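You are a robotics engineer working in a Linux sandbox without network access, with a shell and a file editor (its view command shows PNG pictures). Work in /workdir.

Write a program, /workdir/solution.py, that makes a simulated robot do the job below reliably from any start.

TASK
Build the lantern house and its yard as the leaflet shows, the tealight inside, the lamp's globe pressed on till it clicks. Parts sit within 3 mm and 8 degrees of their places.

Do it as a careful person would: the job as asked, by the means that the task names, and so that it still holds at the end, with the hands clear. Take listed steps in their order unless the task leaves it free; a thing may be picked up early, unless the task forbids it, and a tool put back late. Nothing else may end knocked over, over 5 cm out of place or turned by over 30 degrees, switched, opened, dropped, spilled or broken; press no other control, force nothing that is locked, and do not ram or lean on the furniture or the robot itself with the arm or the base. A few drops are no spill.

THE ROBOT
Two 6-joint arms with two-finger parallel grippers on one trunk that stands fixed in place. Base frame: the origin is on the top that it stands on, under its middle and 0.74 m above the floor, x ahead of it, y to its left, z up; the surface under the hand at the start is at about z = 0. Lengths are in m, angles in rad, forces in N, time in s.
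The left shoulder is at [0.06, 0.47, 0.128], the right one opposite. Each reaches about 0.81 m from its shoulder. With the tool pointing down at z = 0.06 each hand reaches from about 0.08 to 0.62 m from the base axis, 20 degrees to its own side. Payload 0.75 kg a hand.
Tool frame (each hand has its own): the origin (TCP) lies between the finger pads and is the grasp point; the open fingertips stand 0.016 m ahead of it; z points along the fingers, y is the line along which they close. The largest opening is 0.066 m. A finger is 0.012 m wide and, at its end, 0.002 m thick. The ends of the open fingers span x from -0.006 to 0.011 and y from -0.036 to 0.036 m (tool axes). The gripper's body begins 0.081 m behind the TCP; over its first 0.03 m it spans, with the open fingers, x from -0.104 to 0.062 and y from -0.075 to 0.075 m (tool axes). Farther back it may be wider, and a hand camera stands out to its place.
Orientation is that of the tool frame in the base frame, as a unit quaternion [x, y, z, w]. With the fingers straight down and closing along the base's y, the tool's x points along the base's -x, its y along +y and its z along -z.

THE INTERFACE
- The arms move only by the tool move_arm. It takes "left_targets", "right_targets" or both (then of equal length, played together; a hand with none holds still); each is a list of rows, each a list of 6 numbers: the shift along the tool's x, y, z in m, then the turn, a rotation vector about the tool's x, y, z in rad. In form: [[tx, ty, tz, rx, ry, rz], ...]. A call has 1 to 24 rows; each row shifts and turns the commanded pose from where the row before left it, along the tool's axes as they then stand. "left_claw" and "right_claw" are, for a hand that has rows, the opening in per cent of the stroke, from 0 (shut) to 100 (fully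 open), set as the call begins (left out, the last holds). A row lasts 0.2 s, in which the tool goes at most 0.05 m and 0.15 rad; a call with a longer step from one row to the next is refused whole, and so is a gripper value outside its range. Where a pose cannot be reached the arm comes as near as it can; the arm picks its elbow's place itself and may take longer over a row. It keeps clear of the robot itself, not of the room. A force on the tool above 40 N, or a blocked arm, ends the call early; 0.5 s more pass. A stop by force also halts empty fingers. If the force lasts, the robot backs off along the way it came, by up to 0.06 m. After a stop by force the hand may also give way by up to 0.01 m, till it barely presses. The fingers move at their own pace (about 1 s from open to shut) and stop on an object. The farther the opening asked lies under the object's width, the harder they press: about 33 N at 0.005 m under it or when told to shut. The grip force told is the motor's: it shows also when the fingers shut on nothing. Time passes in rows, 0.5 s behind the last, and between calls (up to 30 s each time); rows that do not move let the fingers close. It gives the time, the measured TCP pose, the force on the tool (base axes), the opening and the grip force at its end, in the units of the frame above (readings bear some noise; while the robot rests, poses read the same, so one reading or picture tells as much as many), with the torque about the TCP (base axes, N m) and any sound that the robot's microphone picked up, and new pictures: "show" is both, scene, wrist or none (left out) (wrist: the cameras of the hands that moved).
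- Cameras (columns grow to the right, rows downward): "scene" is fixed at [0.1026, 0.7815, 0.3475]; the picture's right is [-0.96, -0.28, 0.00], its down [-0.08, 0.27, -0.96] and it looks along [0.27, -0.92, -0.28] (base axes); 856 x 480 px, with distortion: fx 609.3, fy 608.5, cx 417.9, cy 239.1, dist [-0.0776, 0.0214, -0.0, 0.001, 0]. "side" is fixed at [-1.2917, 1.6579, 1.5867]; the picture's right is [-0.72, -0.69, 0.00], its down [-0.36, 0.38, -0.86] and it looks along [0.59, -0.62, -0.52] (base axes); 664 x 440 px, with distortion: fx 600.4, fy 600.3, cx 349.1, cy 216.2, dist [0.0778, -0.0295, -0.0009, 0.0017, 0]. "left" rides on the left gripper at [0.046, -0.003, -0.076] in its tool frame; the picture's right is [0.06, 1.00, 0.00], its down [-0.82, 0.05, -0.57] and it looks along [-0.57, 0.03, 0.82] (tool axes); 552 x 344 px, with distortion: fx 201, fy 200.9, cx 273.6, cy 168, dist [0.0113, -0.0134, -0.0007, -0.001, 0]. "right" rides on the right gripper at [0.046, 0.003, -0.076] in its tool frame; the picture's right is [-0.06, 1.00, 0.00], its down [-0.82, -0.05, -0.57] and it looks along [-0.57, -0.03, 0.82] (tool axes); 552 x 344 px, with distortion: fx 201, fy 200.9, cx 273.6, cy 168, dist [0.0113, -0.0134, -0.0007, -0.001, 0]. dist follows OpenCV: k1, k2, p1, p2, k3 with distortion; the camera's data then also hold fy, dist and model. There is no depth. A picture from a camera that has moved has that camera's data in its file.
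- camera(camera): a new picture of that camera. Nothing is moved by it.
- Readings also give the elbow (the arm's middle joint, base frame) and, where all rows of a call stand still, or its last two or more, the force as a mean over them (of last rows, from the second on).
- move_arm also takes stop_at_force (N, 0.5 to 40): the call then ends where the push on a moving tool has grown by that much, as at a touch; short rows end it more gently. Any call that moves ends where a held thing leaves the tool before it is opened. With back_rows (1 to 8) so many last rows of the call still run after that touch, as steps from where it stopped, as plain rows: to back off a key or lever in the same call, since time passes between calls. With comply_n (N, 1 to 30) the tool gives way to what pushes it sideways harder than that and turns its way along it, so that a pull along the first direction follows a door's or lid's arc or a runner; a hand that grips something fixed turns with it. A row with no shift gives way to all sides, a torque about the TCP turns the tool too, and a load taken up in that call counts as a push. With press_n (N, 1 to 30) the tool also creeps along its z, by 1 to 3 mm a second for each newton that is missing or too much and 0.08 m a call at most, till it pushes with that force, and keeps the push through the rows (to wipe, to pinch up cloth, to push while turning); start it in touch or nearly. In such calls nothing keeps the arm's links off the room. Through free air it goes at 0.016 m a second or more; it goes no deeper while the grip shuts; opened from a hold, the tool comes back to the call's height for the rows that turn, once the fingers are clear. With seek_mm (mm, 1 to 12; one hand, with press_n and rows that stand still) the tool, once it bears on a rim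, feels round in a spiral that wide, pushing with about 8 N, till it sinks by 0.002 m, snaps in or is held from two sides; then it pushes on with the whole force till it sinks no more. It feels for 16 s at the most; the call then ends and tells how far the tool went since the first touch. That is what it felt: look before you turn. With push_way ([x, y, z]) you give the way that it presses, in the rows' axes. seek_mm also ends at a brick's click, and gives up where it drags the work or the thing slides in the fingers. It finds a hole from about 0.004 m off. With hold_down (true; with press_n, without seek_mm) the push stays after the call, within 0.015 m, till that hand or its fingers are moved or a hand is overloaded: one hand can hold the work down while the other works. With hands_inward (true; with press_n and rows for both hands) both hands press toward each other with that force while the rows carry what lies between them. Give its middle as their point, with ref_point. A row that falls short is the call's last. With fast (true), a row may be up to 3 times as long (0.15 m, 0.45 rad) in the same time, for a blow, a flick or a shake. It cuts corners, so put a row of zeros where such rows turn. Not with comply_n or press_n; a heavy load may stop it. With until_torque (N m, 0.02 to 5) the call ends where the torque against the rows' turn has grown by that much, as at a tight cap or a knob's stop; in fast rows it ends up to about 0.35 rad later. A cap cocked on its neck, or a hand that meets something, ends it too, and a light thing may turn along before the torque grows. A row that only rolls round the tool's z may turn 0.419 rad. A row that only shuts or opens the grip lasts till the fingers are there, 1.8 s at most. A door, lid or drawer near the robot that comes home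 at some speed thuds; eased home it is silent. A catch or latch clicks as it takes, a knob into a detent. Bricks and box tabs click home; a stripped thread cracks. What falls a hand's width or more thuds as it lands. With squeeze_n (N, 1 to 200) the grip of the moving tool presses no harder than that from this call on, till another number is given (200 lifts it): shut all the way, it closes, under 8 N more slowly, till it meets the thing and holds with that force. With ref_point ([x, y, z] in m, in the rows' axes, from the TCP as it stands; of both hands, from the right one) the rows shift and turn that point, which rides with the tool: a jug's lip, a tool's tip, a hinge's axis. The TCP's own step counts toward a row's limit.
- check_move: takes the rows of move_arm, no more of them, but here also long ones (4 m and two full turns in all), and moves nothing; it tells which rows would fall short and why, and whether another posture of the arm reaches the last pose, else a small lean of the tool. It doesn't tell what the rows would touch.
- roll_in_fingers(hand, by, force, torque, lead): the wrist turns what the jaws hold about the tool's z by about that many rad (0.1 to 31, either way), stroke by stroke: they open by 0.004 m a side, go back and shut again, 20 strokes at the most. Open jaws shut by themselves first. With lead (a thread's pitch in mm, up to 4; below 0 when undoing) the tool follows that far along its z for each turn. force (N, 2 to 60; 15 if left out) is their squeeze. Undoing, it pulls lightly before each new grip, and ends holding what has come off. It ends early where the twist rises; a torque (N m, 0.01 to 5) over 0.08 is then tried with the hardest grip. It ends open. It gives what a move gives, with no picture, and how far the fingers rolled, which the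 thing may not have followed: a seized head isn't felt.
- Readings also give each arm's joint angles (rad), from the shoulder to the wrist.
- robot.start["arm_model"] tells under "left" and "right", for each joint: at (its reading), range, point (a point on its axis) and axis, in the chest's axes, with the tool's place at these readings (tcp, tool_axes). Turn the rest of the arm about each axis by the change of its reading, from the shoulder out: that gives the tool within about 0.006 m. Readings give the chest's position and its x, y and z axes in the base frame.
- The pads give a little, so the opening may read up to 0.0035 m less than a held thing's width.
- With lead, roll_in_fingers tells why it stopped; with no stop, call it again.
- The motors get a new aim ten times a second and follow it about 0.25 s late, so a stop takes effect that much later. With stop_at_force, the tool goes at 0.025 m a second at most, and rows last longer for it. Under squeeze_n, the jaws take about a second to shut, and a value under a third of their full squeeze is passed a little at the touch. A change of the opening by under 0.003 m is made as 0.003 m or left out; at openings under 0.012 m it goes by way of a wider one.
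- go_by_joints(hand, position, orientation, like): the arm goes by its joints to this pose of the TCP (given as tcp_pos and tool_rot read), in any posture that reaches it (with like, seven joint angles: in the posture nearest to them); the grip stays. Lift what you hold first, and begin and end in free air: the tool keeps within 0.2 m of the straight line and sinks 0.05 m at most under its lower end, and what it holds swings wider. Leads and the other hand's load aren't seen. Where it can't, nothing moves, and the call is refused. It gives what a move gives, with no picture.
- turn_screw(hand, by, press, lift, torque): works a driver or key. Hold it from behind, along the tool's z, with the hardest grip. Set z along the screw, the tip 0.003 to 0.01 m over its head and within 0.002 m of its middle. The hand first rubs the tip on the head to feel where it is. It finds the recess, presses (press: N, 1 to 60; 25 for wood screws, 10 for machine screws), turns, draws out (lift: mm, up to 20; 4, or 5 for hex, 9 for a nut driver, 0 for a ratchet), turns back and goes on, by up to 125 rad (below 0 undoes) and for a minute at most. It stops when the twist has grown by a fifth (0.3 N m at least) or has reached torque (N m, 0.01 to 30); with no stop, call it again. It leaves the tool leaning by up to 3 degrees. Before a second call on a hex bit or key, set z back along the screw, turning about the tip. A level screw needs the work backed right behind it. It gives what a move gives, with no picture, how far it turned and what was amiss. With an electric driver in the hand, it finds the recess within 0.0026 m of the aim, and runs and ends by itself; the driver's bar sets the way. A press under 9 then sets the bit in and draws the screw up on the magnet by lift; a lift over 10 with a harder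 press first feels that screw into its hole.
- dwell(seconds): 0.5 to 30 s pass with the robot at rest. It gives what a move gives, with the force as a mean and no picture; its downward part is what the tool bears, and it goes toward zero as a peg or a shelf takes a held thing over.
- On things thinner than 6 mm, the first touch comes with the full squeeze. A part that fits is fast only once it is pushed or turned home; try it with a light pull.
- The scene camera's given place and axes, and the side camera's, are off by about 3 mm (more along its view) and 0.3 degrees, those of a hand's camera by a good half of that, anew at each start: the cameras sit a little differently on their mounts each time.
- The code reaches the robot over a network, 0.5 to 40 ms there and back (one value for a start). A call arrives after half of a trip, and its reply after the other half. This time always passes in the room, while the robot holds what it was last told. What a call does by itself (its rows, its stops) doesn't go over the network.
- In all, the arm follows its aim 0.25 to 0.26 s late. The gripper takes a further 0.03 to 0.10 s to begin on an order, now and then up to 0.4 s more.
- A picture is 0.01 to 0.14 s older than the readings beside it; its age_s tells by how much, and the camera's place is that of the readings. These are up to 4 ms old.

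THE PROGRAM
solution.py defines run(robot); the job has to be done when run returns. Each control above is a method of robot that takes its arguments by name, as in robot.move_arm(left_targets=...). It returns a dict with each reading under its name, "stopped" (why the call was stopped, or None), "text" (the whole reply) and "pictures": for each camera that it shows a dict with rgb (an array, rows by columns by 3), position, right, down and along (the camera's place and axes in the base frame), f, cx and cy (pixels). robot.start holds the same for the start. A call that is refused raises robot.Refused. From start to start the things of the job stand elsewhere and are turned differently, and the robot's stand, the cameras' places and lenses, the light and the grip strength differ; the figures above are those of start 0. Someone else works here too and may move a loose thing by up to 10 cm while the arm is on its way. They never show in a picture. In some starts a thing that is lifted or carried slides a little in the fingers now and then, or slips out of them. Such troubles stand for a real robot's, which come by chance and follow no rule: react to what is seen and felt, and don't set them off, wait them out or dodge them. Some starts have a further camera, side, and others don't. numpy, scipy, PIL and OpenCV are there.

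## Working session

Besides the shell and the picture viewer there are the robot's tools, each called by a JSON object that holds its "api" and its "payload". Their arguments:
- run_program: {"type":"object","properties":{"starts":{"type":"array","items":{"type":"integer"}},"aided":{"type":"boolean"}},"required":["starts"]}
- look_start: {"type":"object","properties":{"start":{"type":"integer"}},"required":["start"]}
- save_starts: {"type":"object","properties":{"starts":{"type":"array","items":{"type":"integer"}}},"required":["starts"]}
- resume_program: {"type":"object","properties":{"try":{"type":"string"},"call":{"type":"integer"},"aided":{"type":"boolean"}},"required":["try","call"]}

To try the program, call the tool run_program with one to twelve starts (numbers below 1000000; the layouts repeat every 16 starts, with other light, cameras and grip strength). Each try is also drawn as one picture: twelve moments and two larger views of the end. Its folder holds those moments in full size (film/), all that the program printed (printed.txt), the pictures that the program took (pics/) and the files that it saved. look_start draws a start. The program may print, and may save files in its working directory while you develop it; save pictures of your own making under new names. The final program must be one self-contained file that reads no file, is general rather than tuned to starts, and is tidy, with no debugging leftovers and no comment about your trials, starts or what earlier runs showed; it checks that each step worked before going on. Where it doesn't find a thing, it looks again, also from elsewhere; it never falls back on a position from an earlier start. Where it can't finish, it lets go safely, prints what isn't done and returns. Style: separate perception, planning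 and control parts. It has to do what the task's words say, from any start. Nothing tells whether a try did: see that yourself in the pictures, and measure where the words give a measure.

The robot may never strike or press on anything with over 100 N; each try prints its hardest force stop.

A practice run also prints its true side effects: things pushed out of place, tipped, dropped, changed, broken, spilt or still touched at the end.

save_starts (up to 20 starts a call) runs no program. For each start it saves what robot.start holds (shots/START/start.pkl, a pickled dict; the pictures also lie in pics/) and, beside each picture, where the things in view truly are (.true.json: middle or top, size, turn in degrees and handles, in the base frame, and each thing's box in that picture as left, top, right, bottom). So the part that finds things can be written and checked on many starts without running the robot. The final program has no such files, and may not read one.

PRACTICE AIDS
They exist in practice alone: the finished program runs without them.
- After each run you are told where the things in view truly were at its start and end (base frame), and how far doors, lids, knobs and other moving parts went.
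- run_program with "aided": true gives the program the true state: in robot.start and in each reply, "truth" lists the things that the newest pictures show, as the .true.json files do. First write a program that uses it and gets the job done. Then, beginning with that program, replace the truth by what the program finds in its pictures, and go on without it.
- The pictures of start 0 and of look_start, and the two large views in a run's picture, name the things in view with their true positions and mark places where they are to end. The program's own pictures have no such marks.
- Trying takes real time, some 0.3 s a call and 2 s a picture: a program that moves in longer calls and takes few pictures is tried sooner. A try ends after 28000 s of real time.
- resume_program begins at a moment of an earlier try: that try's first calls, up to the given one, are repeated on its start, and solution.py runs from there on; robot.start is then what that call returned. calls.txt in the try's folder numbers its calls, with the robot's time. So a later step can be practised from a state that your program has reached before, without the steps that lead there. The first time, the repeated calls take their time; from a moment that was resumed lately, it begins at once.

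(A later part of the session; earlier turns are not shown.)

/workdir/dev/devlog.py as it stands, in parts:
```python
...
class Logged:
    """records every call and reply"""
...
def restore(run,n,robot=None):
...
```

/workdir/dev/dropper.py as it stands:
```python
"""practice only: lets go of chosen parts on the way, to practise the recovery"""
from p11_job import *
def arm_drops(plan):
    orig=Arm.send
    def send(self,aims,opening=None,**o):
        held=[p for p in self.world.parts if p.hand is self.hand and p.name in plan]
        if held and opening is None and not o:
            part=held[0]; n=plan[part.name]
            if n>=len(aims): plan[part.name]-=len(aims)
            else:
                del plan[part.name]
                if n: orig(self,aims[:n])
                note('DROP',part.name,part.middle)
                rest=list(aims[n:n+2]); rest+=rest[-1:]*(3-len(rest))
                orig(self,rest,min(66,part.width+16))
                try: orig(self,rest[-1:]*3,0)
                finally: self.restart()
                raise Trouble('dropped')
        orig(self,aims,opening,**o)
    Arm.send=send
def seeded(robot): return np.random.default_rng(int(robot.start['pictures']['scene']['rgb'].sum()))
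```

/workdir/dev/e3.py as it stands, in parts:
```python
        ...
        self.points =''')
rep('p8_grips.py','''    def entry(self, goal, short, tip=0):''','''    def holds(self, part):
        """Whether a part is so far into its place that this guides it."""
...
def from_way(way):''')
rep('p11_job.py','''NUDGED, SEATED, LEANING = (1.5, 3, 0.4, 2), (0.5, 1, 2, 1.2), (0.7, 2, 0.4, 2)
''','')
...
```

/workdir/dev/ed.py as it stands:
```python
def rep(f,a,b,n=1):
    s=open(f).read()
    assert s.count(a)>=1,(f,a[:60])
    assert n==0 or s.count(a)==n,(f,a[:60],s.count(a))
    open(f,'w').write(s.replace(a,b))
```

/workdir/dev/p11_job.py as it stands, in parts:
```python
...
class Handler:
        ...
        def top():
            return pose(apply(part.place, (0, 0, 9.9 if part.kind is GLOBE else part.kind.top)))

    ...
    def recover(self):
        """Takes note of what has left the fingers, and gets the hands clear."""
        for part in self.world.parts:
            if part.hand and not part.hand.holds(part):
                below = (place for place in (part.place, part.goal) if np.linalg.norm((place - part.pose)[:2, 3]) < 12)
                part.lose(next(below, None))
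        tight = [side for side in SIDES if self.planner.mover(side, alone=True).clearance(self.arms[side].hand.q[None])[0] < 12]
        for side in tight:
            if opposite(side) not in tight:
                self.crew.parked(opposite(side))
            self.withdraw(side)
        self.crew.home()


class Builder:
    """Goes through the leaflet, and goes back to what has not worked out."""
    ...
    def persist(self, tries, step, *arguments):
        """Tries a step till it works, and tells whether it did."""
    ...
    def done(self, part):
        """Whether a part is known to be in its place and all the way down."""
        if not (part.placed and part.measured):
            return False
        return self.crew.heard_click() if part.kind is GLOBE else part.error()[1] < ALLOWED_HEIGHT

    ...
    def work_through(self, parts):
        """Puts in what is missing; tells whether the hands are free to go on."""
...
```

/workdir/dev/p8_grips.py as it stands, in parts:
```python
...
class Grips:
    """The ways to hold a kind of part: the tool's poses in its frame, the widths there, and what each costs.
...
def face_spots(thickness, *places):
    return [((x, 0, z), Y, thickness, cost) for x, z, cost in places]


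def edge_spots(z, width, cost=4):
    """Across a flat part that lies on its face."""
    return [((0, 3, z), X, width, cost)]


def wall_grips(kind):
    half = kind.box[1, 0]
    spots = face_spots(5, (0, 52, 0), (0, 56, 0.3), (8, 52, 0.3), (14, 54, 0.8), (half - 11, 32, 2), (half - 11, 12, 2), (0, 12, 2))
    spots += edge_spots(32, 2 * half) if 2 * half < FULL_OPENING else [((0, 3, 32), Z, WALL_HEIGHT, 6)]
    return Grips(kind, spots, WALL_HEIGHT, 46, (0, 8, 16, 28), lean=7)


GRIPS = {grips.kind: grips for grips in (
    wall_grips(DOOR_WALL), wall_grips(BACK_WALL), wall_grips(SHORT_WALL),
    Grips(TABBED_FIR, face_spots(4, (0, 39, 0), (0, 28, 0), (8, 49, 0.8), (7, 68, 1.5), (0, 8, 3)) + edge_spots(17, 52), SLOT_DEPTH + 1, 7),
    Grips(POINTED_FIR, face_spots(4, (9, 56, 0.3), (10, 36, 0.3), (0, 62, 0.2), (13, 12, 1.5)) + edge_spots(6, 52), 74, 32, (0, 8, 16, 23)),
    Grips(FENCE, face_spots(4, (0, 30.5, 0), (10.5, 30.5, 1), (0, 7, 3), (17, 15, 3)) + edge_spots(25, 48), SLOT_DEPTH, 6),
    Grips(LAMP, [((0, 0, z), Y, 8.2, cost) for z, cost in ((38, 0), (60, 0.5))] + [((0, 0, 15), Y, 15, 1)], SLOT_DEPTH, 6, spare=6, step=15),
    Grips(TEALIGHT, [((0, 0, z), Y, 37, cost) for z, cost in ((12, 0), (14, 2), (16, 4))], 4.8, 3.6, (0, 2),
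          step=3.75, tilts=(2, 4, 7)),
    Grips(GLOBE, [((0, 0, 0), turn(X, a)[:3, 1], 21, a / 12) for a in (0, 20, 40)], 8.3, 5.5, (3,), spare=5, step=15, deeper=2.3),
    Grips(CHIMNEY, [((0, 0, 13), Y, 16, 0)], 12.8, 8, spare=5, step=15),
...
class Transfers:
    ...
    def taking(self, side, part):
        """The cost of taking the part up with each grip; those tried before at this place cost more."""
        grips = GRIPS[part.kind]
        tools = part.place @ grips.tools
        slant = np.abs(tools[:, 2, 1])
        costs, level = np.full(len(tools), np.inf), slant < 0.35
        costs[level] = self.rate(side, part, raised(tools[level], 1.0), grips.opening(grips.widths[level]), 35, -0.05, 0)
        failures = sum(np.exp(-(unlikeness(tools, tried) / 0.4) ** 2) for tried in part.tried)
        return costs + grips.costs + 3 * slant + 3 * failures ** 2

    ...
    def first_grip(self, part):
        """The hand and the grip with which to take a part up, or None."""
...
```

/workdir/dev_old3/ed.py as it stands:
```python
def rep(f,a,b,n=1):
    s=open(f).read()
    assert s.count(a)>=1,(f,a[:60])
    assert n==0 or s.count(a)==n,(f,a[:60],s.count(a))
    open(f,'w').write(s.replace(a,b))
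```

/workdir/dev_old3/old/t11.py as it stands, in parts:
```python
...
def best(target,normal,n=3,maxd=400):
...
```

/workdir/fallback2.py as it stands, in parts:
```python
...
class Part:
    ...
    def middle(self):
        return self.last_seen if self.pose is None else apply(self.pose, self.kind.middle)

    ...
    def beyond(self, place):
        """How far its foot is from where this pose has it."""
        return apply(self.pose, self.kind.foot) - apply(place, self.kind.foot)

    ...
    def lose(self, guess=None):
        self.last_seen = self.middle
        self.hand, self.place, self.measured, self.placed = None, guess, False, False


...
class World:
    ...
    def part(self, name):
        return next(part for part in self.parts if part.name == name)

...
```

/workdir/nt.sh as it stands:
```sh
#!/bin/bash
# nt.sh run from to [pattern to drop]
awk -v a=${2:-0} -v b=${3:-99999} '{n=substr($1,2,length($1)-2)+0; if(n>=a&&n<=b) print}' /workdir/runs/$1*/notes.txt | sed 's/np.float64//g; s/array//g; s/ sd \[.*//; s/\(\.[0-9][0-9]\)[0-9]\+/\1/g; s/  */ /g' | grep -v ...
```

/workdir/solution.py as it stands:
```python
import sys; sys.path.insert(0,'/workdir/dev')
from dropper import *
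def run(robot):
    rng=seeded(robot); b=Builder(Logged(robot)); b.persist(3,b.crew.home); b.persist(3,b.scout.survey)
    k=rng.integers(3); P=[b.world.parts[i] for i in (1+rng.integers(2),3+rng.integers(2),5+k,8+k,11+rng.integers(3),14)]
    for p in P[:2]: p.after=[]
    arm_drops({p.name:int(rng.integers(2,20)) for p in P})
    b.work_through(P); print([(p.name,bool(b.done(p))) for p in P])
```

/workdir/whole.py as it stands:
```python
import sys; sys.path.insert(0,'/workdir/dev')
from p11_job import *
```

{"api": "run_program", "payload": {"starts": [128,131,132,142,134,135]}}

```text
start 128: the program ran to its end; ended at 926 s after 417 calls; force stops 0; side effects: none; picture: runs/034_start128/film.png
truly, at the start (base frame, m): battery tealight middle [0.277, -0.23, 0.027], turned -68.0 degrees; door wall middle [0.264, 0.286, 0.041], turned -90.0 degrees; two window wall middle [0.332, 0.286, 0.041], turned -90.0 degrees; short wall middle [0.4, 0.286, 0.041], turned -90.0 degrees; short wall middle [0.468, 0.286, 0.041], turned -90.0 degrees; picket fence middle [0.264, 0.176, 0.031], turned -90.0 degrees; picket fence middle [0.332, 0.176, 0.031], turned -90.0 degrees; picket fence middle [0.4, 0.176, 0.031], turned -90.0 degrees; tabbed fir half middle [0.334, -0.249, 0.052], turned -90.0 degrees; pointed fir half middle [0.334, -0.354, 0.049], turned -90.0 degrees; tabbed fir half middle [0.402, -0.249, 0.052], turned -90.0 degrees; pointed fir half middle [0.402, -0.354, 0.049], turned -90.0 degrees; tabbed fir half middle [0.47, -0.249, 0.052], turned -90.0 degrees; pointed fir half middle [0.47, -0.354, 0.049], turned -90.0 degrees; lamp post middle [0.254, -0.294, 0.052], turned -90.0 degrees; snowy roof middle [0.129, -0.15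, 0.033], turned 173.0 degrees
truly, at the end (base frame, m): battery tealight middle [0.277, -0.23, 0.027], turned -68.0 degrees; door wall middle [0.264, 0.286, 0.041], turned -90.0 degrees; two window wall middle [0.486, -0.034, 0.057], turned 90.0 degrees; short wall middle [0.4, 0.286, 0.041], turned -90.0 degrees; short wall middle [0.454, 0.006, 0.057], turned -180.0 degrees; picket fence middle [0.352, 0.058, 0.035], turned -90.0 degrees; picket fence middle [0.332, 0.176, 0.031], turned -90.0 degrees; picket fence middle [0.4, 0.176, 0.031], turned -90.0 degrees; tabbed fir half middle [0.424, -0.182, 0.019], turned -91.0 degrees; pointed fir half middle [0.334, -0.354, 0.049], turned -90.0 degrees; tabbed fir half middle [0.402, -0.249, 0.052], turned -90.0 degrees; pointed fir half middle [0.402, -0.354, 0.049], turned -90.0 degrees; tabbed fir half middle [0.47, -0.249, 0.052], turned -90.0 degrees; pointed fir half middle [0.47, -0.354, 0.049], turned -90.0 degrees; lamp post middle [0.364, -0.067, 0.056], turned -8.0 degrees; snowy roof middle [0.129, -0.15, 0.033], turned 173.0 degrees
Setback: the wall 2 slipped out of the fingers.
Setback: the wall 4 slipped out of the fingers.
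Setback: no grip on the wall 4 is in reach.
Setback: the tabbed fir half 1 slipped out of the fingers.
Setback: no grip on the tabbed fir half 1 is in reach.
Setback: no grip on the tabbed fir half 1 is in reach.
Setback: no grip on the tabbed fir half 1 is in reach.
Setback: no grip on the tabbed fir half 1 is in reach.
Setback: no grip on the tabbed fir half 1 is in reach.
Setback: no grip on the tabbed fir half 1 is in reach.
Setback: the fence 3 slipped out of the fingers.
Setback: the fence 3 was not found.
Setback: the fence 3 does not seem to be where it was.
Setback: the lamp post slipped out of the fingers.
[('wall 2', True), ('wall 4', True), ('tabbed fir half 1', False), ('pointed fir half 1', False), ('fence 3', True), ('lamp post', True)]

start 131: the program ran to its end; ended at 2469 s after 987 calls; force stops 0; side effects: none; picture: runs/034_start131/film.png
truly, at the start (base frame, m): battery tealight middle [0.031, -0.14, 0.018], turned 52.0 degrees; door wall middle [0.214, 0.336, 0.041], turned -90.0 degrees; two window wall middle [0.282, 0.336, 0.041], turned -90.0 degrees; short wall middle [0.35, 0.336, 0.041], turned -90.0 degrees; short wall middle [0.418, 0.336, 0.041], turned -90.0 degrees; picket fence middle [0.214, 0.226, 0.031], turned -90.0 degrees; picket fence middle [0.282, 0.226, 0.031], turned -90.0 degrees; picket fence middle [0.35, 0.226, 0.031], turned -90.0 degrees; tabbed fir half middle [0.285, -0.199, 0.052], turned -90.0 degrees; pointed fir half middle [0.284, -0.304, 0.049], turned -90.0 degrees; tabbed fir half middle [0.353, -0.199, 0.052], turned -90.0 degrees; pointed fir half middle [0.352, -0.304, 0.049], turned -90.0 degrees; tabbed fir half middle [0.421, -0.199, 0.052], turned -90.0 degrees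; pointed fir half middle [0.42, -0.304, 0.049], turned -90.0 degrees; lamp post middle [0.204, -0.244, 0.052], turned -90.0 degrees; snowy roof middle [0.183, 0.095, 0.042], turned 16.0 degrees
truly, at the end (base frame, m): battery tealight middle [0.031, -0.14, 0.018], turned 52.0 degrees; door wall middle [0.214, 0.336, 0.041], turned -90.0 degrees; two window wall middle [0.436, 0.017, 0.057], turned 90.0 degrees; short wall middle [0.354, 0.337, 0.041], turned -90.0 degrees; short wall middle [0.536, 0.243, 0.03], turned 15.0 degrees; picket fence middle [0.214, 0.226, 0.031], turned -90.0 degrees; picket fence middle [0.282, 0.226, 0.031], turned -90.0 degrees; picket fence middle [0.349, 0.225, 0.031], turned -90.0 degrees; tabbed fir half middle [0.285, -0.199, 0.052], turned -90.0 degrees; pointed fir half middle [0.284, -0.304, 0.049], turned -90.0 degrees; tabbed fir half middle [0.415, -0.079, 0.055], turned -90.0 degrees; pointed fir half middle [0.519, -0.231, 0.005], turned -62.0 degrees; tabbed fir half middle [0.421, -0.199, 0.052], turned -90.0 degrees; pointed fir half middle [0.42, -0.304, 0.049], turned -90.0 degrees; lamp post middle [0.314, -0.015, 0.056], turned -114.0 degrees; snowy roof middle [0.183, 0.095, 0.042], turned 16.0 degrees
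Setback: the wall 2 slipped out of the fingers.
Setback: the wall 4 slipped out of the fingers.
Setback: the wall 4 was not found.
Setback: the wall 4 was not found.
Setback: the wall 4 was not found.
Setback: the wall 4 was not found.
Setback: the wall 4 was not found.
Setback: the wall 4 was not found.
Setback: the tabbed fir half 2 slipped out of the fingers.
Setback: the pointed fir half 2 slipped out of the fingers.
Setback: the pointed fir half 2 slipped out of the fingers.
Setback: the pointed fir half 2 was not found.
Setback: the pointed fir half 2 was not found.
Setback: the pointed fir half 2 was not found.
Setback: the pointed fir half 2 was not found.
Setback: the pointed fir half 2 was not found.
Setback: the fence 1 slipped out of the fingers.
Setback: the fence 1 was not found.
Setback: the fence 1 was not found.
Setback: the fence 1 was not found.
Setback: the fence 1 was not found.
Setback: the fence 1 was not found.
Setback: the fence 1 was not found.
Setback: the lamp post slipped out of the fingers.
[('wall 2', True), ('wall 4', False), ('tabbed fir half 2', True), ('pointed fir half 2', False), ('fence 1', False), ('lamp post', True)]

start 132: the program ran to its end; ended at 819 s after 359 calls; force stops 0; side effects: none; picture: runs/034_start132/film.png
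truly, at the start (base frame, m): battery tealight middle [0.061, -0.21, 0.018], turned 71.0 degrees; door wall middle [0.214, 0.286, 0.041], turned -90.0 degrees; two window wall middle [0.282, 0.286, 0.041], turned -90.0 degrees; short wall middle [0.35, 0.286, 0.041], turned -90.0 degrees; short wall middle [0.418, 0.286, 0.041], turned -90.0 degrees; picket fence middle [0.214, 0.176, 0.031], turned -90.0 degrees; picket fence middle [0.282, 0.176, 0.031], turned -90.0 degrees; picket fence middle [0.35, 0.176, 0.031], turned -90.0 degrees; tabbed fir half middle [0.284, -0.249, 0.052], turned -90.0 degrees; pointed fir half middle [0.284, -0.354, 0.049], turned -90.0 degrees; tabbed fir half middle [0.352, -0.249, 0.052], turned -90.0 degrees; pointed fir half middle [0.352, -0.354, 0.049], turned -90.0 degrees; tabbed fir half middle [0.42, -0.249, 0.052], turned -90.0 degrees; pointed fir half middle [0.42, -0.354, 0.049], turned -90.0 degrees; lamp post middle [0.204, -0.294, 0.052], turned -90.0 degrees; snowy roof middle [0.117, 0.062, 0.038], turned -76.0 degrees
truly, at the end (base frame, m): battery tealight middle [0.061, -0.21, 0.018], turned 71.0 degrees; door wall middle [0.214, 0.286, 0.041], turned -90.0 degrees; two window wall middle [0.305, 0.276, 0.02], turned 112.0 degrees; short wall middle [0.352, 0.286, 0.041], turned -90.0 degrees; short wall middle [0.405, 0.005, 0.057], turned 180.0 degrees; picket fence middle [0.303, 0.058, 0.035], turned 90.0 degrees; picket fence middle [0.282, 0.176, 0.031], turned -90.0 degrees; picket fence middle [0.35, 0.176, 0.031], turned -90.0 degrees; tabbed fir half middle [0.284, -0.249, 0.052], turned -90.0 degrees; pointed fir half middle [0.284, -0.354, 0.049], turned -90.0 degrees; tabbed fir half middle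 [0.352, -0.249, 0.052], turned -90.0 degrees; pointed fir half middle [0.352, -0.354, 0.049], turned -90.0 degrees; tabbed fir half middle [0.348, -0.199, 0.011], turned -93.0 degrees; pointed fir half middle [0.42, -0.354, 0.049], turned -90.0 degrees; lamp post middle [0.315, -0.066, 0.056], turned -26.0 degrees; snowy roof middle [0.117, 0.062, 0.038], turned -76.0 degrees
Setback: the wall 2 slipped out of the fingers.
Setback: no grip on the wall 2 is in reach.
Setback: no grip on the wall 2 is in reach.
Setback: no grip on the wall 2 is in reach.
Setback: no grip on the wall 2 is in reach.
Setback: no grip on the wall 2 is in reach.
Setback: no grip on the wall 2 is in reach.
Setback: the wall 4 slipped out of the fingers.
Setback: the tabbed fir half 3 slipped out of the fingers.
Setback: no grip on the tabbed fir half 3 is in reach.
Setback: no grip on the tabbed fir half 3 is in reach.
Setback: no grip on the tabbed fir half 3 is in reach.
Setback: no grip on the tabbed fir half 3 is in reach.
Setback: no grip on the tabbed fir half 3 is in reach.
Setback: no grip on the tabbed fir half 3 is in reach.
Setback: the fence 3 slipped out of the fingers.
Setback: the lamp post slipped out of the fingers.
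Setback: the lamp post has slid too far in the fingers.
[('wall 2', False), ('wall 4', True), ('tabbed fir half 3', False), ('pointed fir half 3', False), ('fence 3', True), ('lamp post', True)]

start 142: the program ran to its end; ended at 1110 s after 487 calls; force stops 1, the hardest at 40 N; side effects: none; picture: runs/034_start142/film.png
truly, at the start (base frame, m): battery tealight middle [0.189, -0.287, 0.023], turned 85.0 degrees; door wall middle [0.264, 0.236, 0.041], turned -90.0 degrees; two window wall middle [0.332, 0.236, 0.041], turned -90.0 degrees; short wall middle [0.4, 0.236, 0.041], turned -90.0 degrees; short wall middle [0.468, 0.236, 0.041], turned -90.0 degrees; picket fence middle [0.264, 0.126, 0.031], turned -90.0 degrees; picket fence middle [0.332, 0.126, 0.031], turned -90.0 degrees; picket fence middle [0.4, 0.126, 0.031], turned -90.0 degrees; tabbed fir half middle [0.334, -0.299, 0.052], turned -90.0 degrees; pointed fir half middle [0.334, -0.404, 0.049], turned -90.0 degrees; tabbed fir half middle [0.402, -0.299, 0.052], turned -90.0 degrees; pointed fir half middle [0.402, -0.404, 0.049], turned -90.0 degrees; tabbed fir half middle [0.47, -0.299, 0.052], turned -90.0 degrees; pointed fir half middle [0.47, -0.404, 0.049], turned -90.0 degrees; lamp post middle [0.254, -0.344, 0.052], turned -90.0 degrees; snowy roof middle [0.167, 0.002, 0.038], turned 58.0 degrees
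truly, at the end (base frame, m): battery tealight middle [0.189, -0.287, 0.023], turned 85.0 degrees; door wall middle [0.264, 0.236, 0.041], turned -90.0 degrees; two window wall middle [0.3, 0.085, 0.02], turned -85.0 degrees; short wall middle [0.454, -0.123, 0.057], turned -179.0 degrees; short wall middle [0.468, 0.236, 0.041], turned -90.0 degrees; picket fence middle [0.306, 0.024, 0.011], turned 20.0 degrees; picket fence middle [0.332, 0.127, 0.031], turned -88.0 degrees; picket fence middle [0.4, 0.126, 0.031], turned -90.0 degrees; tabbed fir half middle [0.334, -0.299, 0.052], turned -90.0 degrees; pointed fir half middle [0.334, -0.404, 0.049], turned -90.0 degrees; tabbed fir half middle [0.402, -0.299, 0.052], turned -90.0 degrees; pointed fir half middle [0.402, -0.404, 0.049], turned -90.0 degrees; tabbed fir half middle [0.382, -0.179, 0.056], turned 90.0 degrees; pointed fir half middle [0.382, -0.178, 0.065], turned 0.0 degrees; lamp post middle [0.364, -0.115, 0.056], turned 126.0 degrees; snowy roof middle [0.167, 0.002, 0.038], turned 58.0 degrees
Setback: the wall 2 slipped out of the fingers.
Setback: no grip on the wall 2 is in reach.
Setback: no grip on the wall 2 is in reach.
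Setback: no grip on the wall 2 is in reach.
Setback: no grip on the wall 2 is in reach.
Setback: no grip on the wall 2 is in reach.
Setback: no grip on the wall 2 is in reach.
Setback: the wall 3 slipped out of the fingers.
Setback: dropped.
Setback: the right arm was stopped: stopped in row 8 (right hand): the force on the tool passed its limit at 40 N (the readings are from after the stop); the commanded pose is now the measured one.
Setback: the tabbed fir half 3 was not seen in the fingers.
Setback: the pointed fir half 3 slipped out of the fingers.
Setback: the pointed fir half 3 was not found.
Setback: the fence 3 slipped out of the fingers.
Setback: no grip on the fence 3 is in reach.
Setback: no grip on the fence 3 is in reach.
Setback: no grip on the fence 3 is in reach.
Setback: no grip on the fence 3 is in reach.
Setback: no grip on the fence 3 is in reach.
Setback: no grip on the fence 3 is in reach.
Setback: the lamp post slipped out of the fingers.
[('wall 2', False), ('wall 3', True), ('tabbed fir half 3', True), ('pointed fir half 3', True), ('fence 3', False), ('lamp post', True)]

start 134: the program ran to its end; ended at 2014 s after 815 calls; force stops 0; side effects: none; picture: runs/034_start134/film.png
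truly, at the start (base frame, m): battery tealight middle [0.211, -0.22, 0.027], turned -66.0 degrees; door wall middle [0.264, 0.286, 0.041], turned -90.0 degrees; two window wall middle [0.332, 0.286, 0.041], turned -90.0 degrees; short wall middle [0.4, 0.286, 0.041], turned -90.0 degrees; short wall middle [0.468, 0.286, 0.041], turned -90.0 degrees; picket fence middle [0.264, 0.176, 0.031], turned -90.0 degrees; picket fence middle [0.332, 0.176, 0.031], turned -90.0 degrees; picket fence middle [0.4, 0.176, 0.031], turned -90.0 degrees; tabbed fir half middle [0.334, -0.249, 0.052], turned -90.0 degrees; pointed fir half middle [0.334, -0.354, 0.049], turned -90.0 degrees; tabbed fir half middle [0.402, -0.249, 0.052], turned -90.0 degrees; pointed fir half middle [0.402, -0.354, 0.049], turned -90.0 degrees; tabbed fir half middle [0.47, -0.249, 0.052], turned -90.0 degrees; pointed fir half middle [0.47, -0.354, 0.049], turned -90.0 degrees; lamp post middle [0.254, -0.294, 0.052], turned -90.0 degrees; snowy roof middle [0.185, -0.018, 0.04], turned 169.0 degrees
truly, at the end (base frame, m): battery tealight middle [0.21, -0.22, 0.027], turned -65.0 degrees; door wall middle [0.26, 0.286, 0.041], turned -90.0 degrees; two window wall middle [0.484, -0.033, 0.057], turned -89.0 degrees; short wall middle [0.385, 0.287, 0.043], turned -90.0 degrees; short wall middle [0.464, 0.287, 0.041], turned -90.0 degrees; picket fence middle [0.308, 0.139, 0.018], turned -146.0 degrees; picket fence middle [0.329, 0.177, 0.031], turned -90.0 degrees; picket fence middle [0.397, 0.177, 0.031], turned -90.0 degrees; tabbed fir half middle [0.333, -0.248, 0.052], turned -90.0 degrees; pointed fir half middle [0.334, -0.353, 0.049], turned -90.0 degrees; tabbed fir half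 middle [0.401, -0.248, 0.052], turned -90.0 degrees; pointed fir half middle [0.402, -0.353, 0.049], turned -90.0 degrees; tabbed fir half middle [0.381, -0.116, 0.045], turned -89.0 degrees; pointed fir half middle [0.47, -0.353, 0.049], turned -90.0 degrees; lamp post middle [0.362, -0.066, 0.056], turned -81.0 degrees; snowy roof middle [0.183, -0.018, 0.04], turned 170.0 degrees
Setback: the wall 2 slipped out of the fingers.
Setback: the wall 3 slipped out of the fingers.
Setback: the wall 3 was not found.
Setback: the wall 3 was not found.
Setback: the wall 3 was not found.
Setback: the wall 3 was not found.
Setback: the wall 3 was not found.
Setback: the wall 3 was not found.
Setback: dropped.
Setback: the tabbed fir half 3 was not seen in the fingers.
Setback: the tabbed fir half 3 does not seem to be where it was.
Setback: the tabbed fir half 3 was not found.
Setback: the tabbed fir half 3 was not found.
Setback: the tabbed fir half 3 was not found.
Setback: the tabbed fir half 3 was not found.
Setback: the fence 3 slipped out of the fingers.
Setback: the fence 3 was not found.
Setback: the fence 3 was not found.
Setback: no grip on the fence 3 is in reach.
Setback: no grip on the fence 3 is in reach.
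Setback: no grip on the fence 3 is in reach.
Setback: no grip on the fence 3 is in reach.
Setback: the lamp post slipped out of the fingers.
[('wall 2', True), ('wall 3', False), ('tabbed fir half 3', False), ('pointed fir half 3', False), ('fence 3', False), ('lamp post', True)]

start 135: the program ran to its end; ended at 1190 s after 542 calls; force stops 0; side effects: none; picture: runs/034_start135/film.png
truly, at the start (base frame, m): battery tealight middle [0.276, -0.24, 0.027], turned -108.0 degrees; door wall middle [0.264, 0.286, 0.041], turned -90.0 degrees; two window wall middle [0.332, 0.286, 0.041], turned -90.0 degrees; short wall middle [0.4, 0.286, 0.041], turned -90.0 degrees; short wall middle [0.468, 0.286, 0.041], turned -90.0 degrees; picket fence middle [0.264, 0.176, 0.031], turned -90.0 degrees; picket fence middle [0.332, 0.176, 0.031], turned -90.0 degrees; picket fence middle [0.4, 0.176, 0.031], turned -90.0 degrees; tabbed fir half middle [0.335, -0.249, 0.052], turned -90.0 degrees; pointed fir half middle [0.334, -0.354, 0.049], turned -90.0 degrees; tabbed fir half middle [0.403, -0.249, 0.052], turned -90.0 degrees; pointed fir half middle [0.402, -0.354, 0.049], turned -90.0 degrees; tabbed fir half middle [0.471, -0.249, 0.052], turned -90.0 degrees; pointed fir half middle [0.47, -0.354, 0.049], turned -90.0 degrees; lamp post middle [0.254, -0.294, 0.052], turned -90.0 degrees; snowy roof middle [0.223, -0.017, 0.042], turned -86.0 degrees
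truly, at the end (base frame, m): battery tealight middle [0.276, -0.24, 0.027], turned -108.0 degrees; door wall middle [0.422, -0.034, 0.057], turned 90.0 degrees; two window wall middle [0.332, 0.286, 0.041], turned -90.0 degrees; short wall middle [0.4, 0.286, 0.041], turned -90.0 degrees; short wall middle [0.455, 0.006, 0.057], turned 179.0 degrees; picket fence middle [0.264, 0.176, 0.031], turned -90.0 degrees; picket fence middle [0.352, 0.0, 0.035], turned -90.0 degrees; picket fence middle [0.4, 0.176, 0.031], turned -90.0 degrees; tabbed fir half middle [0.334, -0.249, 0.052], turned -90.0 degrees; pointed fir half middle [0.334, -0.354, 0.049], turned -90.0 degrees; tabbed fir half middle [0.402, -0.249, 0.052], turned -90.0 degrees; pointed fir half middle [0.402, -0.354, 0.049], turned -90.0 degrees; tabbed fir half middle [0.382, -0.129, 0.056], turned 91.0 degrees; pointed fir half middle [0.382, -0.13, 0.065], turned -180.0 degrees; lamp post middle [0.364, -0.066, 0.056], turned 63.0 degrees; snowy roof middle [0.223, -0.017, 0.042], turned -86.0 degrees
Setback: the wall 1 slipped out of the fingers.
Setback: no grip on the wall 1 is in reach.
Setback: no grip on the wall 1 is in reach.
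Setback: no grip on the wall 1 is in reach.
Setback: the wall 4 slipped out of the fingers.
Setback: the wall 4 was not found.
Setback: dropped.
Setback: the tabbed fir half 3 was not seen in the fingers.
Setback: the tabbed fir half 3 was not seen in the fingers.
Setback: the tabbed fir half 3 does not seem to be where it was.
Setback: the pointed fir half 3 slipped out of the fingers.
Setback: the fence 2 slipped out of the fingers.
Setback: dropped.
[('wall 1', True), ('wall 4', True), ('tabbed fir half 3', True), ('pointed fir half 3', True), ('fence 2', True), ('lamp post', True)]
```

```bash
cd /workdir; cp whole.py solution.py; grep -h DROP runs/034_start13[14]/notes.txt | cut -c1-70; n=$(grep "DROP fence" runs/034_start131/notes.txt | tr -d '[]' | cut -d' ' -f1); ./nt.sh 034_start131 $n $((n+22)) 'miss|home' | head -40;  n=$(grep "DROP wall 3" runs/034_start134/notes.txt | tr -d '[]' | cut -d' ' -f1); ./nt.sh 034_start134 $n $((n+20)) 'miss|home' | head -30; cat dev/sh2.py
```

```text
[34] DROP wall 2 [-80.43 237.81 135.23]
[145] DROP wall 4 [ 64.   147.22 130.19]
[382] DROP tabbed fir half 2 [ -14.6  -188.03   86.54]
[461] DROP pointed fir half 2 [  46.71 -100.52  147.01]
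[707] DROP fence 1 [-20.61 208.4   59.21]
[942] DROP lamp post [-124.3  -186.89   84.35]
[33] DROP wall 2 [-113.06  224.17  138.52]
[138] DROP wall 3 [-22.38 319.26  68.37]
[382] DROP tabbed fir half 3 [-32.1  -99.66  84.68]
[643] DROP fence 3 [-155.66  194.88   69.65]
[758] DROP lamp post [ -88.45 -122.41  110.48]
[707] DROP fence 1 [-20.61 208.4 59.21]
[709] TROUBLE the fence 1 slipped out of the fingers 
[709] ===== trouble 2915s
[720] view 223 left m 0.83 n 544 [0.03, -0.02, 373.0, 0.0, 0.0, 0.05]
[720] find fence 1 None
[722] view 224 left m 0.73 n 359 [0.24, -0.15, 81.0, 0.0, 0.0, -0.05]
[722] fit fence 1 m 0.45 n 40 [2.44, 0.72, -1.57, 1.12, 2.16, 3.71]
[722] fit fence 1 m 0.22 n 12 [1.44, 0.9, 0.08, -2.67, -0.24, -4.4]
[722] find fence 1 ((0.36), 0.45, 40, ([ -7.12, 214.13, 20.74]), ([ 0.94, 0.08, -0.33]))
[724] view 225 left m 0.83 n 339 [0.01, 0.0, 225.0, 0.0, 0.0, -0.01]
[726] view 226 left m 0.84 n 648 [-0.03, 0.12, 469.0, 0.0, 0.0, -0.02]
[726] fit fence 1 m 0.36 n 129 [-0.1, -1.79, -1.69, -4.56, 0.05, 0.99]
[726] fit fence 1 m 0.12 n 60 [0.57, 0.53, 0.13, 2.06, 3.58, -1.6]
[726] find fence 1 None
[728] view 227 left m 0.97 n 365 [0.0, -0.03, 218.0, 0.0, 0.0, 0.0]
[728] find fence 1 None
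[138] DROP wall 3 [-22.38 319.26 68.37]
[140] TROUBLE the wall 3 slipped out of the fingers 
[140] ===== trouble 509s
[151] view 35 left m 0.84 n 488 [-0.1, -0.11, 253.0, 0.0, 0.0, -0.07]
[151] find wall 3 None
[153] view 36 left m 0.87 n 457 [-0.13, -0.1, 203.0, 0.0, 0.0, -0.08]
[153] find wall 3 None
[155] view 37 left m 0.53 n 164 [0.0, 0.0, 0.0, 0.0, 0.0, 0.0]
[155] fit wall 3 m 0.47 n 58 [0.66, 0.05, -0.62, 0.47, 5.59, -3.93]
[155] fit wall 3 m 0.46 n 62 [-2.84, 0.07, 0.04, -0.91, -1.95, 0.09]
[155] find wall 3 ((2.14), 0.46, 58, ([-48.87, 317.57, 21.59]), ([0.99, 0.11, 0.1 ]))
[157] view 38 left m 0.78 n 173 [0.0, 0.0, 0.0, 0.0, 0.0, 0.0]
"""sh2.py cols scale 'run:id' ...: whole pictures"""
from vw import *
import sys,glob
ims=[]; k=float(sys.argv[2])
for a in sys.argv[3:]:
    run,i=a.split(':'); run=glob.glob('../runs/%s'%run.replace('_','*_start'))[0].split('/')[-1]
    pic,fr,poses,hands,tag=wv(run,int(i)); ims.append(label(cv2.resize(overlay(pic,{},[],1,(0,0,pic.width,pic.height)),None,fx=k,fy=k),a+' '+tag))
sheet(ims,int(sys.argv[1]),'../v/a.png')
```

```bash
cd /workdir/dev; sed -n 7,47p p2_models.py; sed -n 88,96p p2_models.py; grep -B1 "TROUBLE no grip" ../runs/034_*/notes.txt | grep -v "^--" | grep TROUBLE | awk -F'[][]' '{print $1,$2,$3}' | sed 's/..\/runs\///; s/\/notes.txt://; s/TROUBLE no grip on the//; s/is in reach//' | awk '{k=$1$3$4; if(!(k in s)){s[k]=1; print}}'
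```

```text
MAT_TOP, HOLDER_TOP, PLATE_TOP = 9.0, 21.0, 25.0
MAT_EXTENT = ((-223.0, 107.0), (-400.0, 400.0))
SLOT_DEPTH, WALL_HEIGHT, HOUSE_X = 11.0, 64.0, 32.0
FIR_SLOTS = ((45, 95), (45, -95), (-40, -95))
FENCE_SLOTS = ((-24, 116, 0), (-70, 34, 90), (-70, 92, 90))
LAMP_HOLE = (-58, -32)
GLOBE_RADIUS, GLOBE_FLAT = 10.5, 8.4
ALONG_Y = turn(Z, 90)


def wall_solids(width, windows):
    solids = [board(rectangle(0, WALL_HEIGHT / 2, width, WALL_HEIGHT), 5, "red")]
    for face in (UPRIGHT, turn(Z, 180) @ UPRIGHT):
        solids += [patch(rectangle(x, 37.8, 20.3, 24.7), 2.5, "frame").moved(face) for x in windows]
        for radius, lift, colour in () if windows else ((13.1, 2.5, "frame"), (10.6, 2.53, "door")):
            solids.append(patch([(-radius, 1), (radius, 1), *arc(0, 32.7, radius, 0, 180, 8)], lift, colour).moved(face))
    return solids


def fence_solids():
    top = [(k * 10.5 + dx, z) for k in (2, 1, 0, -1, -2) for dx, z in ((3, 33), (3, 36.7), (0, 42), (-3, 36.7), (-3, 33))]
    gaps = [rectangle(k * 10.5, 23, 4.5, 10) for k in (-1.5, -0.5, 0.5, 1.5)]
    foot = [(-24, 11), (-15, 11), (-15, 2.3), (-13.7, 0), (13.7, 0), (15, 2.3), (15, 11), (24, 11)]
    return [board(foot + top[1:-1], 4, "fence", "burnt", gaps)]


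def tabbed_fir_solids():
    half = [(8, 11), (8, 17), (26, 17), (14, 41), (21, 41), (9, 63), (15, 63), (4.2, 85), (2.3, 82.6), (2.3, 47)]
    return [board(mirrored(half), 4, "fir"), board(mirrored([(6.7, 0), (8, 2.3), (8, 11)]), 4, "fence")]


def pointed_fir_solids():
    half = [(2.3, 36), (2.3, 2.4), (3.8, 0), (8, 0), (8, 6), (26, 6), (14, 30), (21, 30), (9, 52), (15, 52), (1.5, 80)]
    return [board(mirrored(half), 4, "fir")]


def lamp_solids():
    return [lathe([(0, 0), (1.7, 0), (3, 2), (3, 11), (7.5, 11), (7.5, 19.5), (4.1, 28), (4.1, 72.5), (7.5, 72.5),
                   (7.5, 74.7), (2.7, 74.7), (2.7, 81), (1.2, 83), (0, 83)], "iron", 16)]


def holder_solids():
    sizes = [(-158 + 68 * i, 320, 18, length) for i, length in enumerate((92, 92, 75, 75))] + [(-168, -260, 24, 24)]
    for i in range(3):
        sizes += [(-158 + 68 * i, 210, 18, 50), (-88 + 68 * i, -215, 18, 40), (-88 + 68 * i, -320, 18, 66)]
    cleats = [(a * 90.5, 0, 9.1, 49) for a in (-1, 1)] + [(0, a * 135.5, 49, 9.1) for a in (-1, 1)]
    return ([block(*size, MAT_TOP, HOLDER_TOP, "wood", "shade") for size in sizes]
            + [block(*size, MAT_TOP, 15.5, "wood", "shade") for size in cleats])


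034_start128 126   wall 4  
034_start128 212   tabbed fir half 1  
034_start132 55   wall 2  
034_start132 176   tabbed fir half 3  
034_start134 730   fence 3  
034_start135 50   wall 1  
034_start142 53   wall 2  
034_start142 408   fence 3  
```

```bash
cd /workdir/dev; cat > e1.py <<'EOF'
from ed import rep
f='p8_grips.py'
rep(f,'''def edge_spots(z, width, cost=4):
    """Across a flat part that lies on its face."""
    return [((0, 3, z), X, width, cost)]
''','''def edge_spots(*places):
    """From side to side across a flat part that lies on its face; the first place is the best."""
    return [((0, 3, z), X, width, 12 if k else 4) for k, (z, width) in enumerate(places)]


def end_spots(height, *places):
    """Likewise from foot to top."""
    return [((x, 3, height / 2), Z, height, cost) for x, cost in places]
''')
rep(f,'''    spots += edge_spots(32, 2 * half) if 2 * half < FULL_OPENING else [((0, 3, 32), Z, WALL_HEIGHT, 6)]
''','''    spots += end_spots(WALL_HEIGHT, (0, 12), (half - 8, 13), (8 - half, 13))
    spots += edge_spots(*((z, 2 * half) for z in (32, 8, 56))) if 2 * half < FULL_OPENING else []
''')
rep(f,'''    Grips(TABBED_FIR, face_spots(4, (0, 39, 0), (0, 28, 0), (8, 49, 0.8), (7, 68, 1.5), (0, 8, 3)) + edge_spots(17, 52), SLOT_DEPTH + 1, 7),
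    Grips(POINTED_FIR, face_spots(4, (9, 56, 0.3), (10, 36, 0.3), (0, 62, 0.2), (13, 12, 1.5)) + edge_spots(6, 52), 74, 32, (0, 8, 16, 23)),
    Grips(FENCE, face_spots(4, (0, 30.5, 0), (10.5, 30.5, 1), (0, 7, 3), (17, 15, 3)) + edge_spots(25, 48), SLOT_DEPTH, 6),
''','''    Grips(TABBED_FIR, face_spots(4, (0, 39, 0), (0, 28, 0), (8, 49, 0.8), (7, 68, 1.5), (0, 8, 3))
          + edge_spots((17, 52), (7, 16), (41, 42), (63, 30)), SLOT_DEPTH + 1, 7),
    Grips(POINTED_FIR, face_spots(4, (9, 56, 0.3), (10, 36, 0.3), (0, 62, 0.2), (13, 12, 1.5))
          + edge_spots((6, 52), (30, 42), (52, 30)), 74, 32, (0, 8, 16, 23)),
    Grips(FENCE, face_spots(4, (0, 30.5, 0), (10.5, 30.5, 1), (0, 7, 3), (17, 15, 3))
          + edge_spots((25, 48), (4, 30)) + end_spots(42, (0, 12), (10.5, 13), (-10.5, 13)), SLOT_DEPTH, 6),
''')
EOF
python3 e1.py; cat > t42.py <<'EOF'
from p11_job import *
import p8_grips,time
for run,n,name in (('034_start128',126,'wall 4'),('034_start128',212,'tabbed fir half 1'),('034_start132',55,'wall 2'),('034_start132',176,'tabbed fir half 3'),('034_start134',730,'fence 3'),('034_start135',50,'wall 1'),('034_start142',53,'wall 2'),('034_start142',408,'fence 3')):
    b=restore(run,n); T=b.handler.transfers; part=b.world.part(name); part.tried=[]; g=GRIPS[part.kind]
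    out=[]
    for spare in (4.5,2.5):
        g.spare=spare
        out.append([int(np.isfinite(T.taking(s,part)).sum()) for s in SIDES])
    g.spare=4.5; t=time.time()
    print(run,name,part.middle.round(),part.place[:3,1],part.place[:3,2],out,T.first_grip(part),round(time.time()-t))
EOF
python3 t42.py
```

```text
034_start128 wall 4 [ 60. 284.  18.] [0.2  0.   0.98] [ 0.98  0.07 -0.2 ] [[55, 0], [54, 0]] ('left', np.int64(2180)) 5
034_start128 tabbed fir half 1 [   3. -148.   19.] [ 0.09 -0.41  0.91] [ 1.    0.04 -0.09] [[0, 0], [0, 0]] None 0
034_start132 wall 2 [-67. 310.  20.] [-0.01 -0.   -1.  ] [ 0.93  0.38 -0.01] [[7, 0], [7, 0]] ('left', np.int64(1789)) 2
034_start132 tabbed fir half 3 [ -24. -165.   11.] [-0.01  0.    1.  ] [-1.    0.05 -0.01] [[0, 7], [0, 7]] ('right', np.int64(1188)) 1
034_start134 fence 3 [-110.  173.   18.] [ 0.25  0.17 -0.95] [ 0.56 -0.83 -0.  ] [[128, 33], [128, 36]] ('left', np.int64(1390)) 13
034_start135 wall 1 [-188.  286.   17.] [ 0.15  0.01 -0.99] [-0.95 -0.28 -0.15] [[13, 4], [13, 4]] ('left', np.int64(1645)) 1
034_start142 wall 2 [-116.  175.   33.] [-0.28 -0.32  0.9 ] [0.91 0.22 0.36] [[0, 0], [0, 0]] None 0
034_start142 fence 3 [-116.  108.   11.] [0. 0. 1.] [ 0.35 -0.94  0.  ] [[26, 24], [35, 31]] ('left', np.int64(1007)) 1
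```

```bash
cd /workdir/dev; cat > e1.py <<'EOF'
from ed import rep
f='p8_grips.py'
rep(f,"slant < 0.35\n","slant < 0.6\n")
rep(f,"grips.costs + 3 * slant + 3 * failures ** 2","grips.costs + np.interp(slant, (0, 0.35, 0.6), (0, 1, 15)) + 3 * failures ** 2")
f='p11_job.py'
rep(f,'''                below = (place for place in (part.place, part.goal) if np.linalg.norm((place - part.pose)[:2, 3]) < 12)
                part.lose(next(below, None))
''','''                away, below = min(((np.hypot(*part.beyond(place)[:2]), place) for place in (part.place, part.goal)), key=lambda o: o[0])
                part.lose(below if away < 50 else None)
''')
EOF
python3 e1.py; python3 t42.py
cat > x_drop2.py <<'EOF'
import sys; sys.path.insert(0,'/workdir/dev')
from dropper import *
def run(robot):
    rng=seeded(robot); b=Builder(Logged(robot)); b.persist(3,b.crew.home); b.persist(3,b.scout.survey)
    P=[b.world.parts[i] for i in (0,14,15,16,17)]; P[3].after=[]
    arm_drops({p.name:int(rng.integers(2,18)) for p in P if p.kind is not LAMP})
    b.work_through(P); print([(p.name,bool(b.done(p))) for p in P])
EOF
cp x_drop2.py ../solution.py
```

```text
034_start128 wall 4 [ 60. 284.  18.] [0.2  0.   0.98] [ 0.98  0.07 -0.2 ] [[55, 0], [54, 0]] ('left', np.int64(2180)) 4
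034_start128 tabbed fir half 1 [   3. -148.   19.] [ 0.09 -0.41  0.91] [ 1.    0.04 -0.09] [[0, 10], [0, 12]] ('right', np.int64(1182)) 3
034_start132 wall 2 [-67. 310.  20.] [-0.01 -0.   -1.  ] [ 0.93  0.38 -0.01] [[7, 0], [7, 0]] ('left', np.int64(1789)) 2
034_start132 tabbed fir half 3 [ -24. -165.   11.] [-0.01  0.    1.  ] [-1.    0.05 -0.01] [[0, 7], [0, 7]] ('right', np.int64(1188)) 1
034_start134 fence 3 [-110.  173.   18.] [ 0.25  0.17 -0.95] [ 0.56 -0.83 -0.  ] [[128, 33], [128, 36]] ('left', np.int64(1390)) 14
034_start135 wall 1 [-188.  286.   17.] [ 0.15  0.01 -0.99] [-0.95 -0.28 -0.15] [[13, 4], [13, 4]] ('left', np.int64(1645)) 1
034_start142 wall 2 [-116.  175.   33.] [-0.28 -0.32  0.9 ] [0.91 0.22 0.36] [[10, 18], [10, 18]] ('left', np.int64(1740)) 1
034_start142 fence 3 [-116.  108.   11.] [0. 0. 1.] [ 0.35 -0.94  0.  ] [[26, 24], [35, 31]] ('left', np.int64(1007)) 2
```

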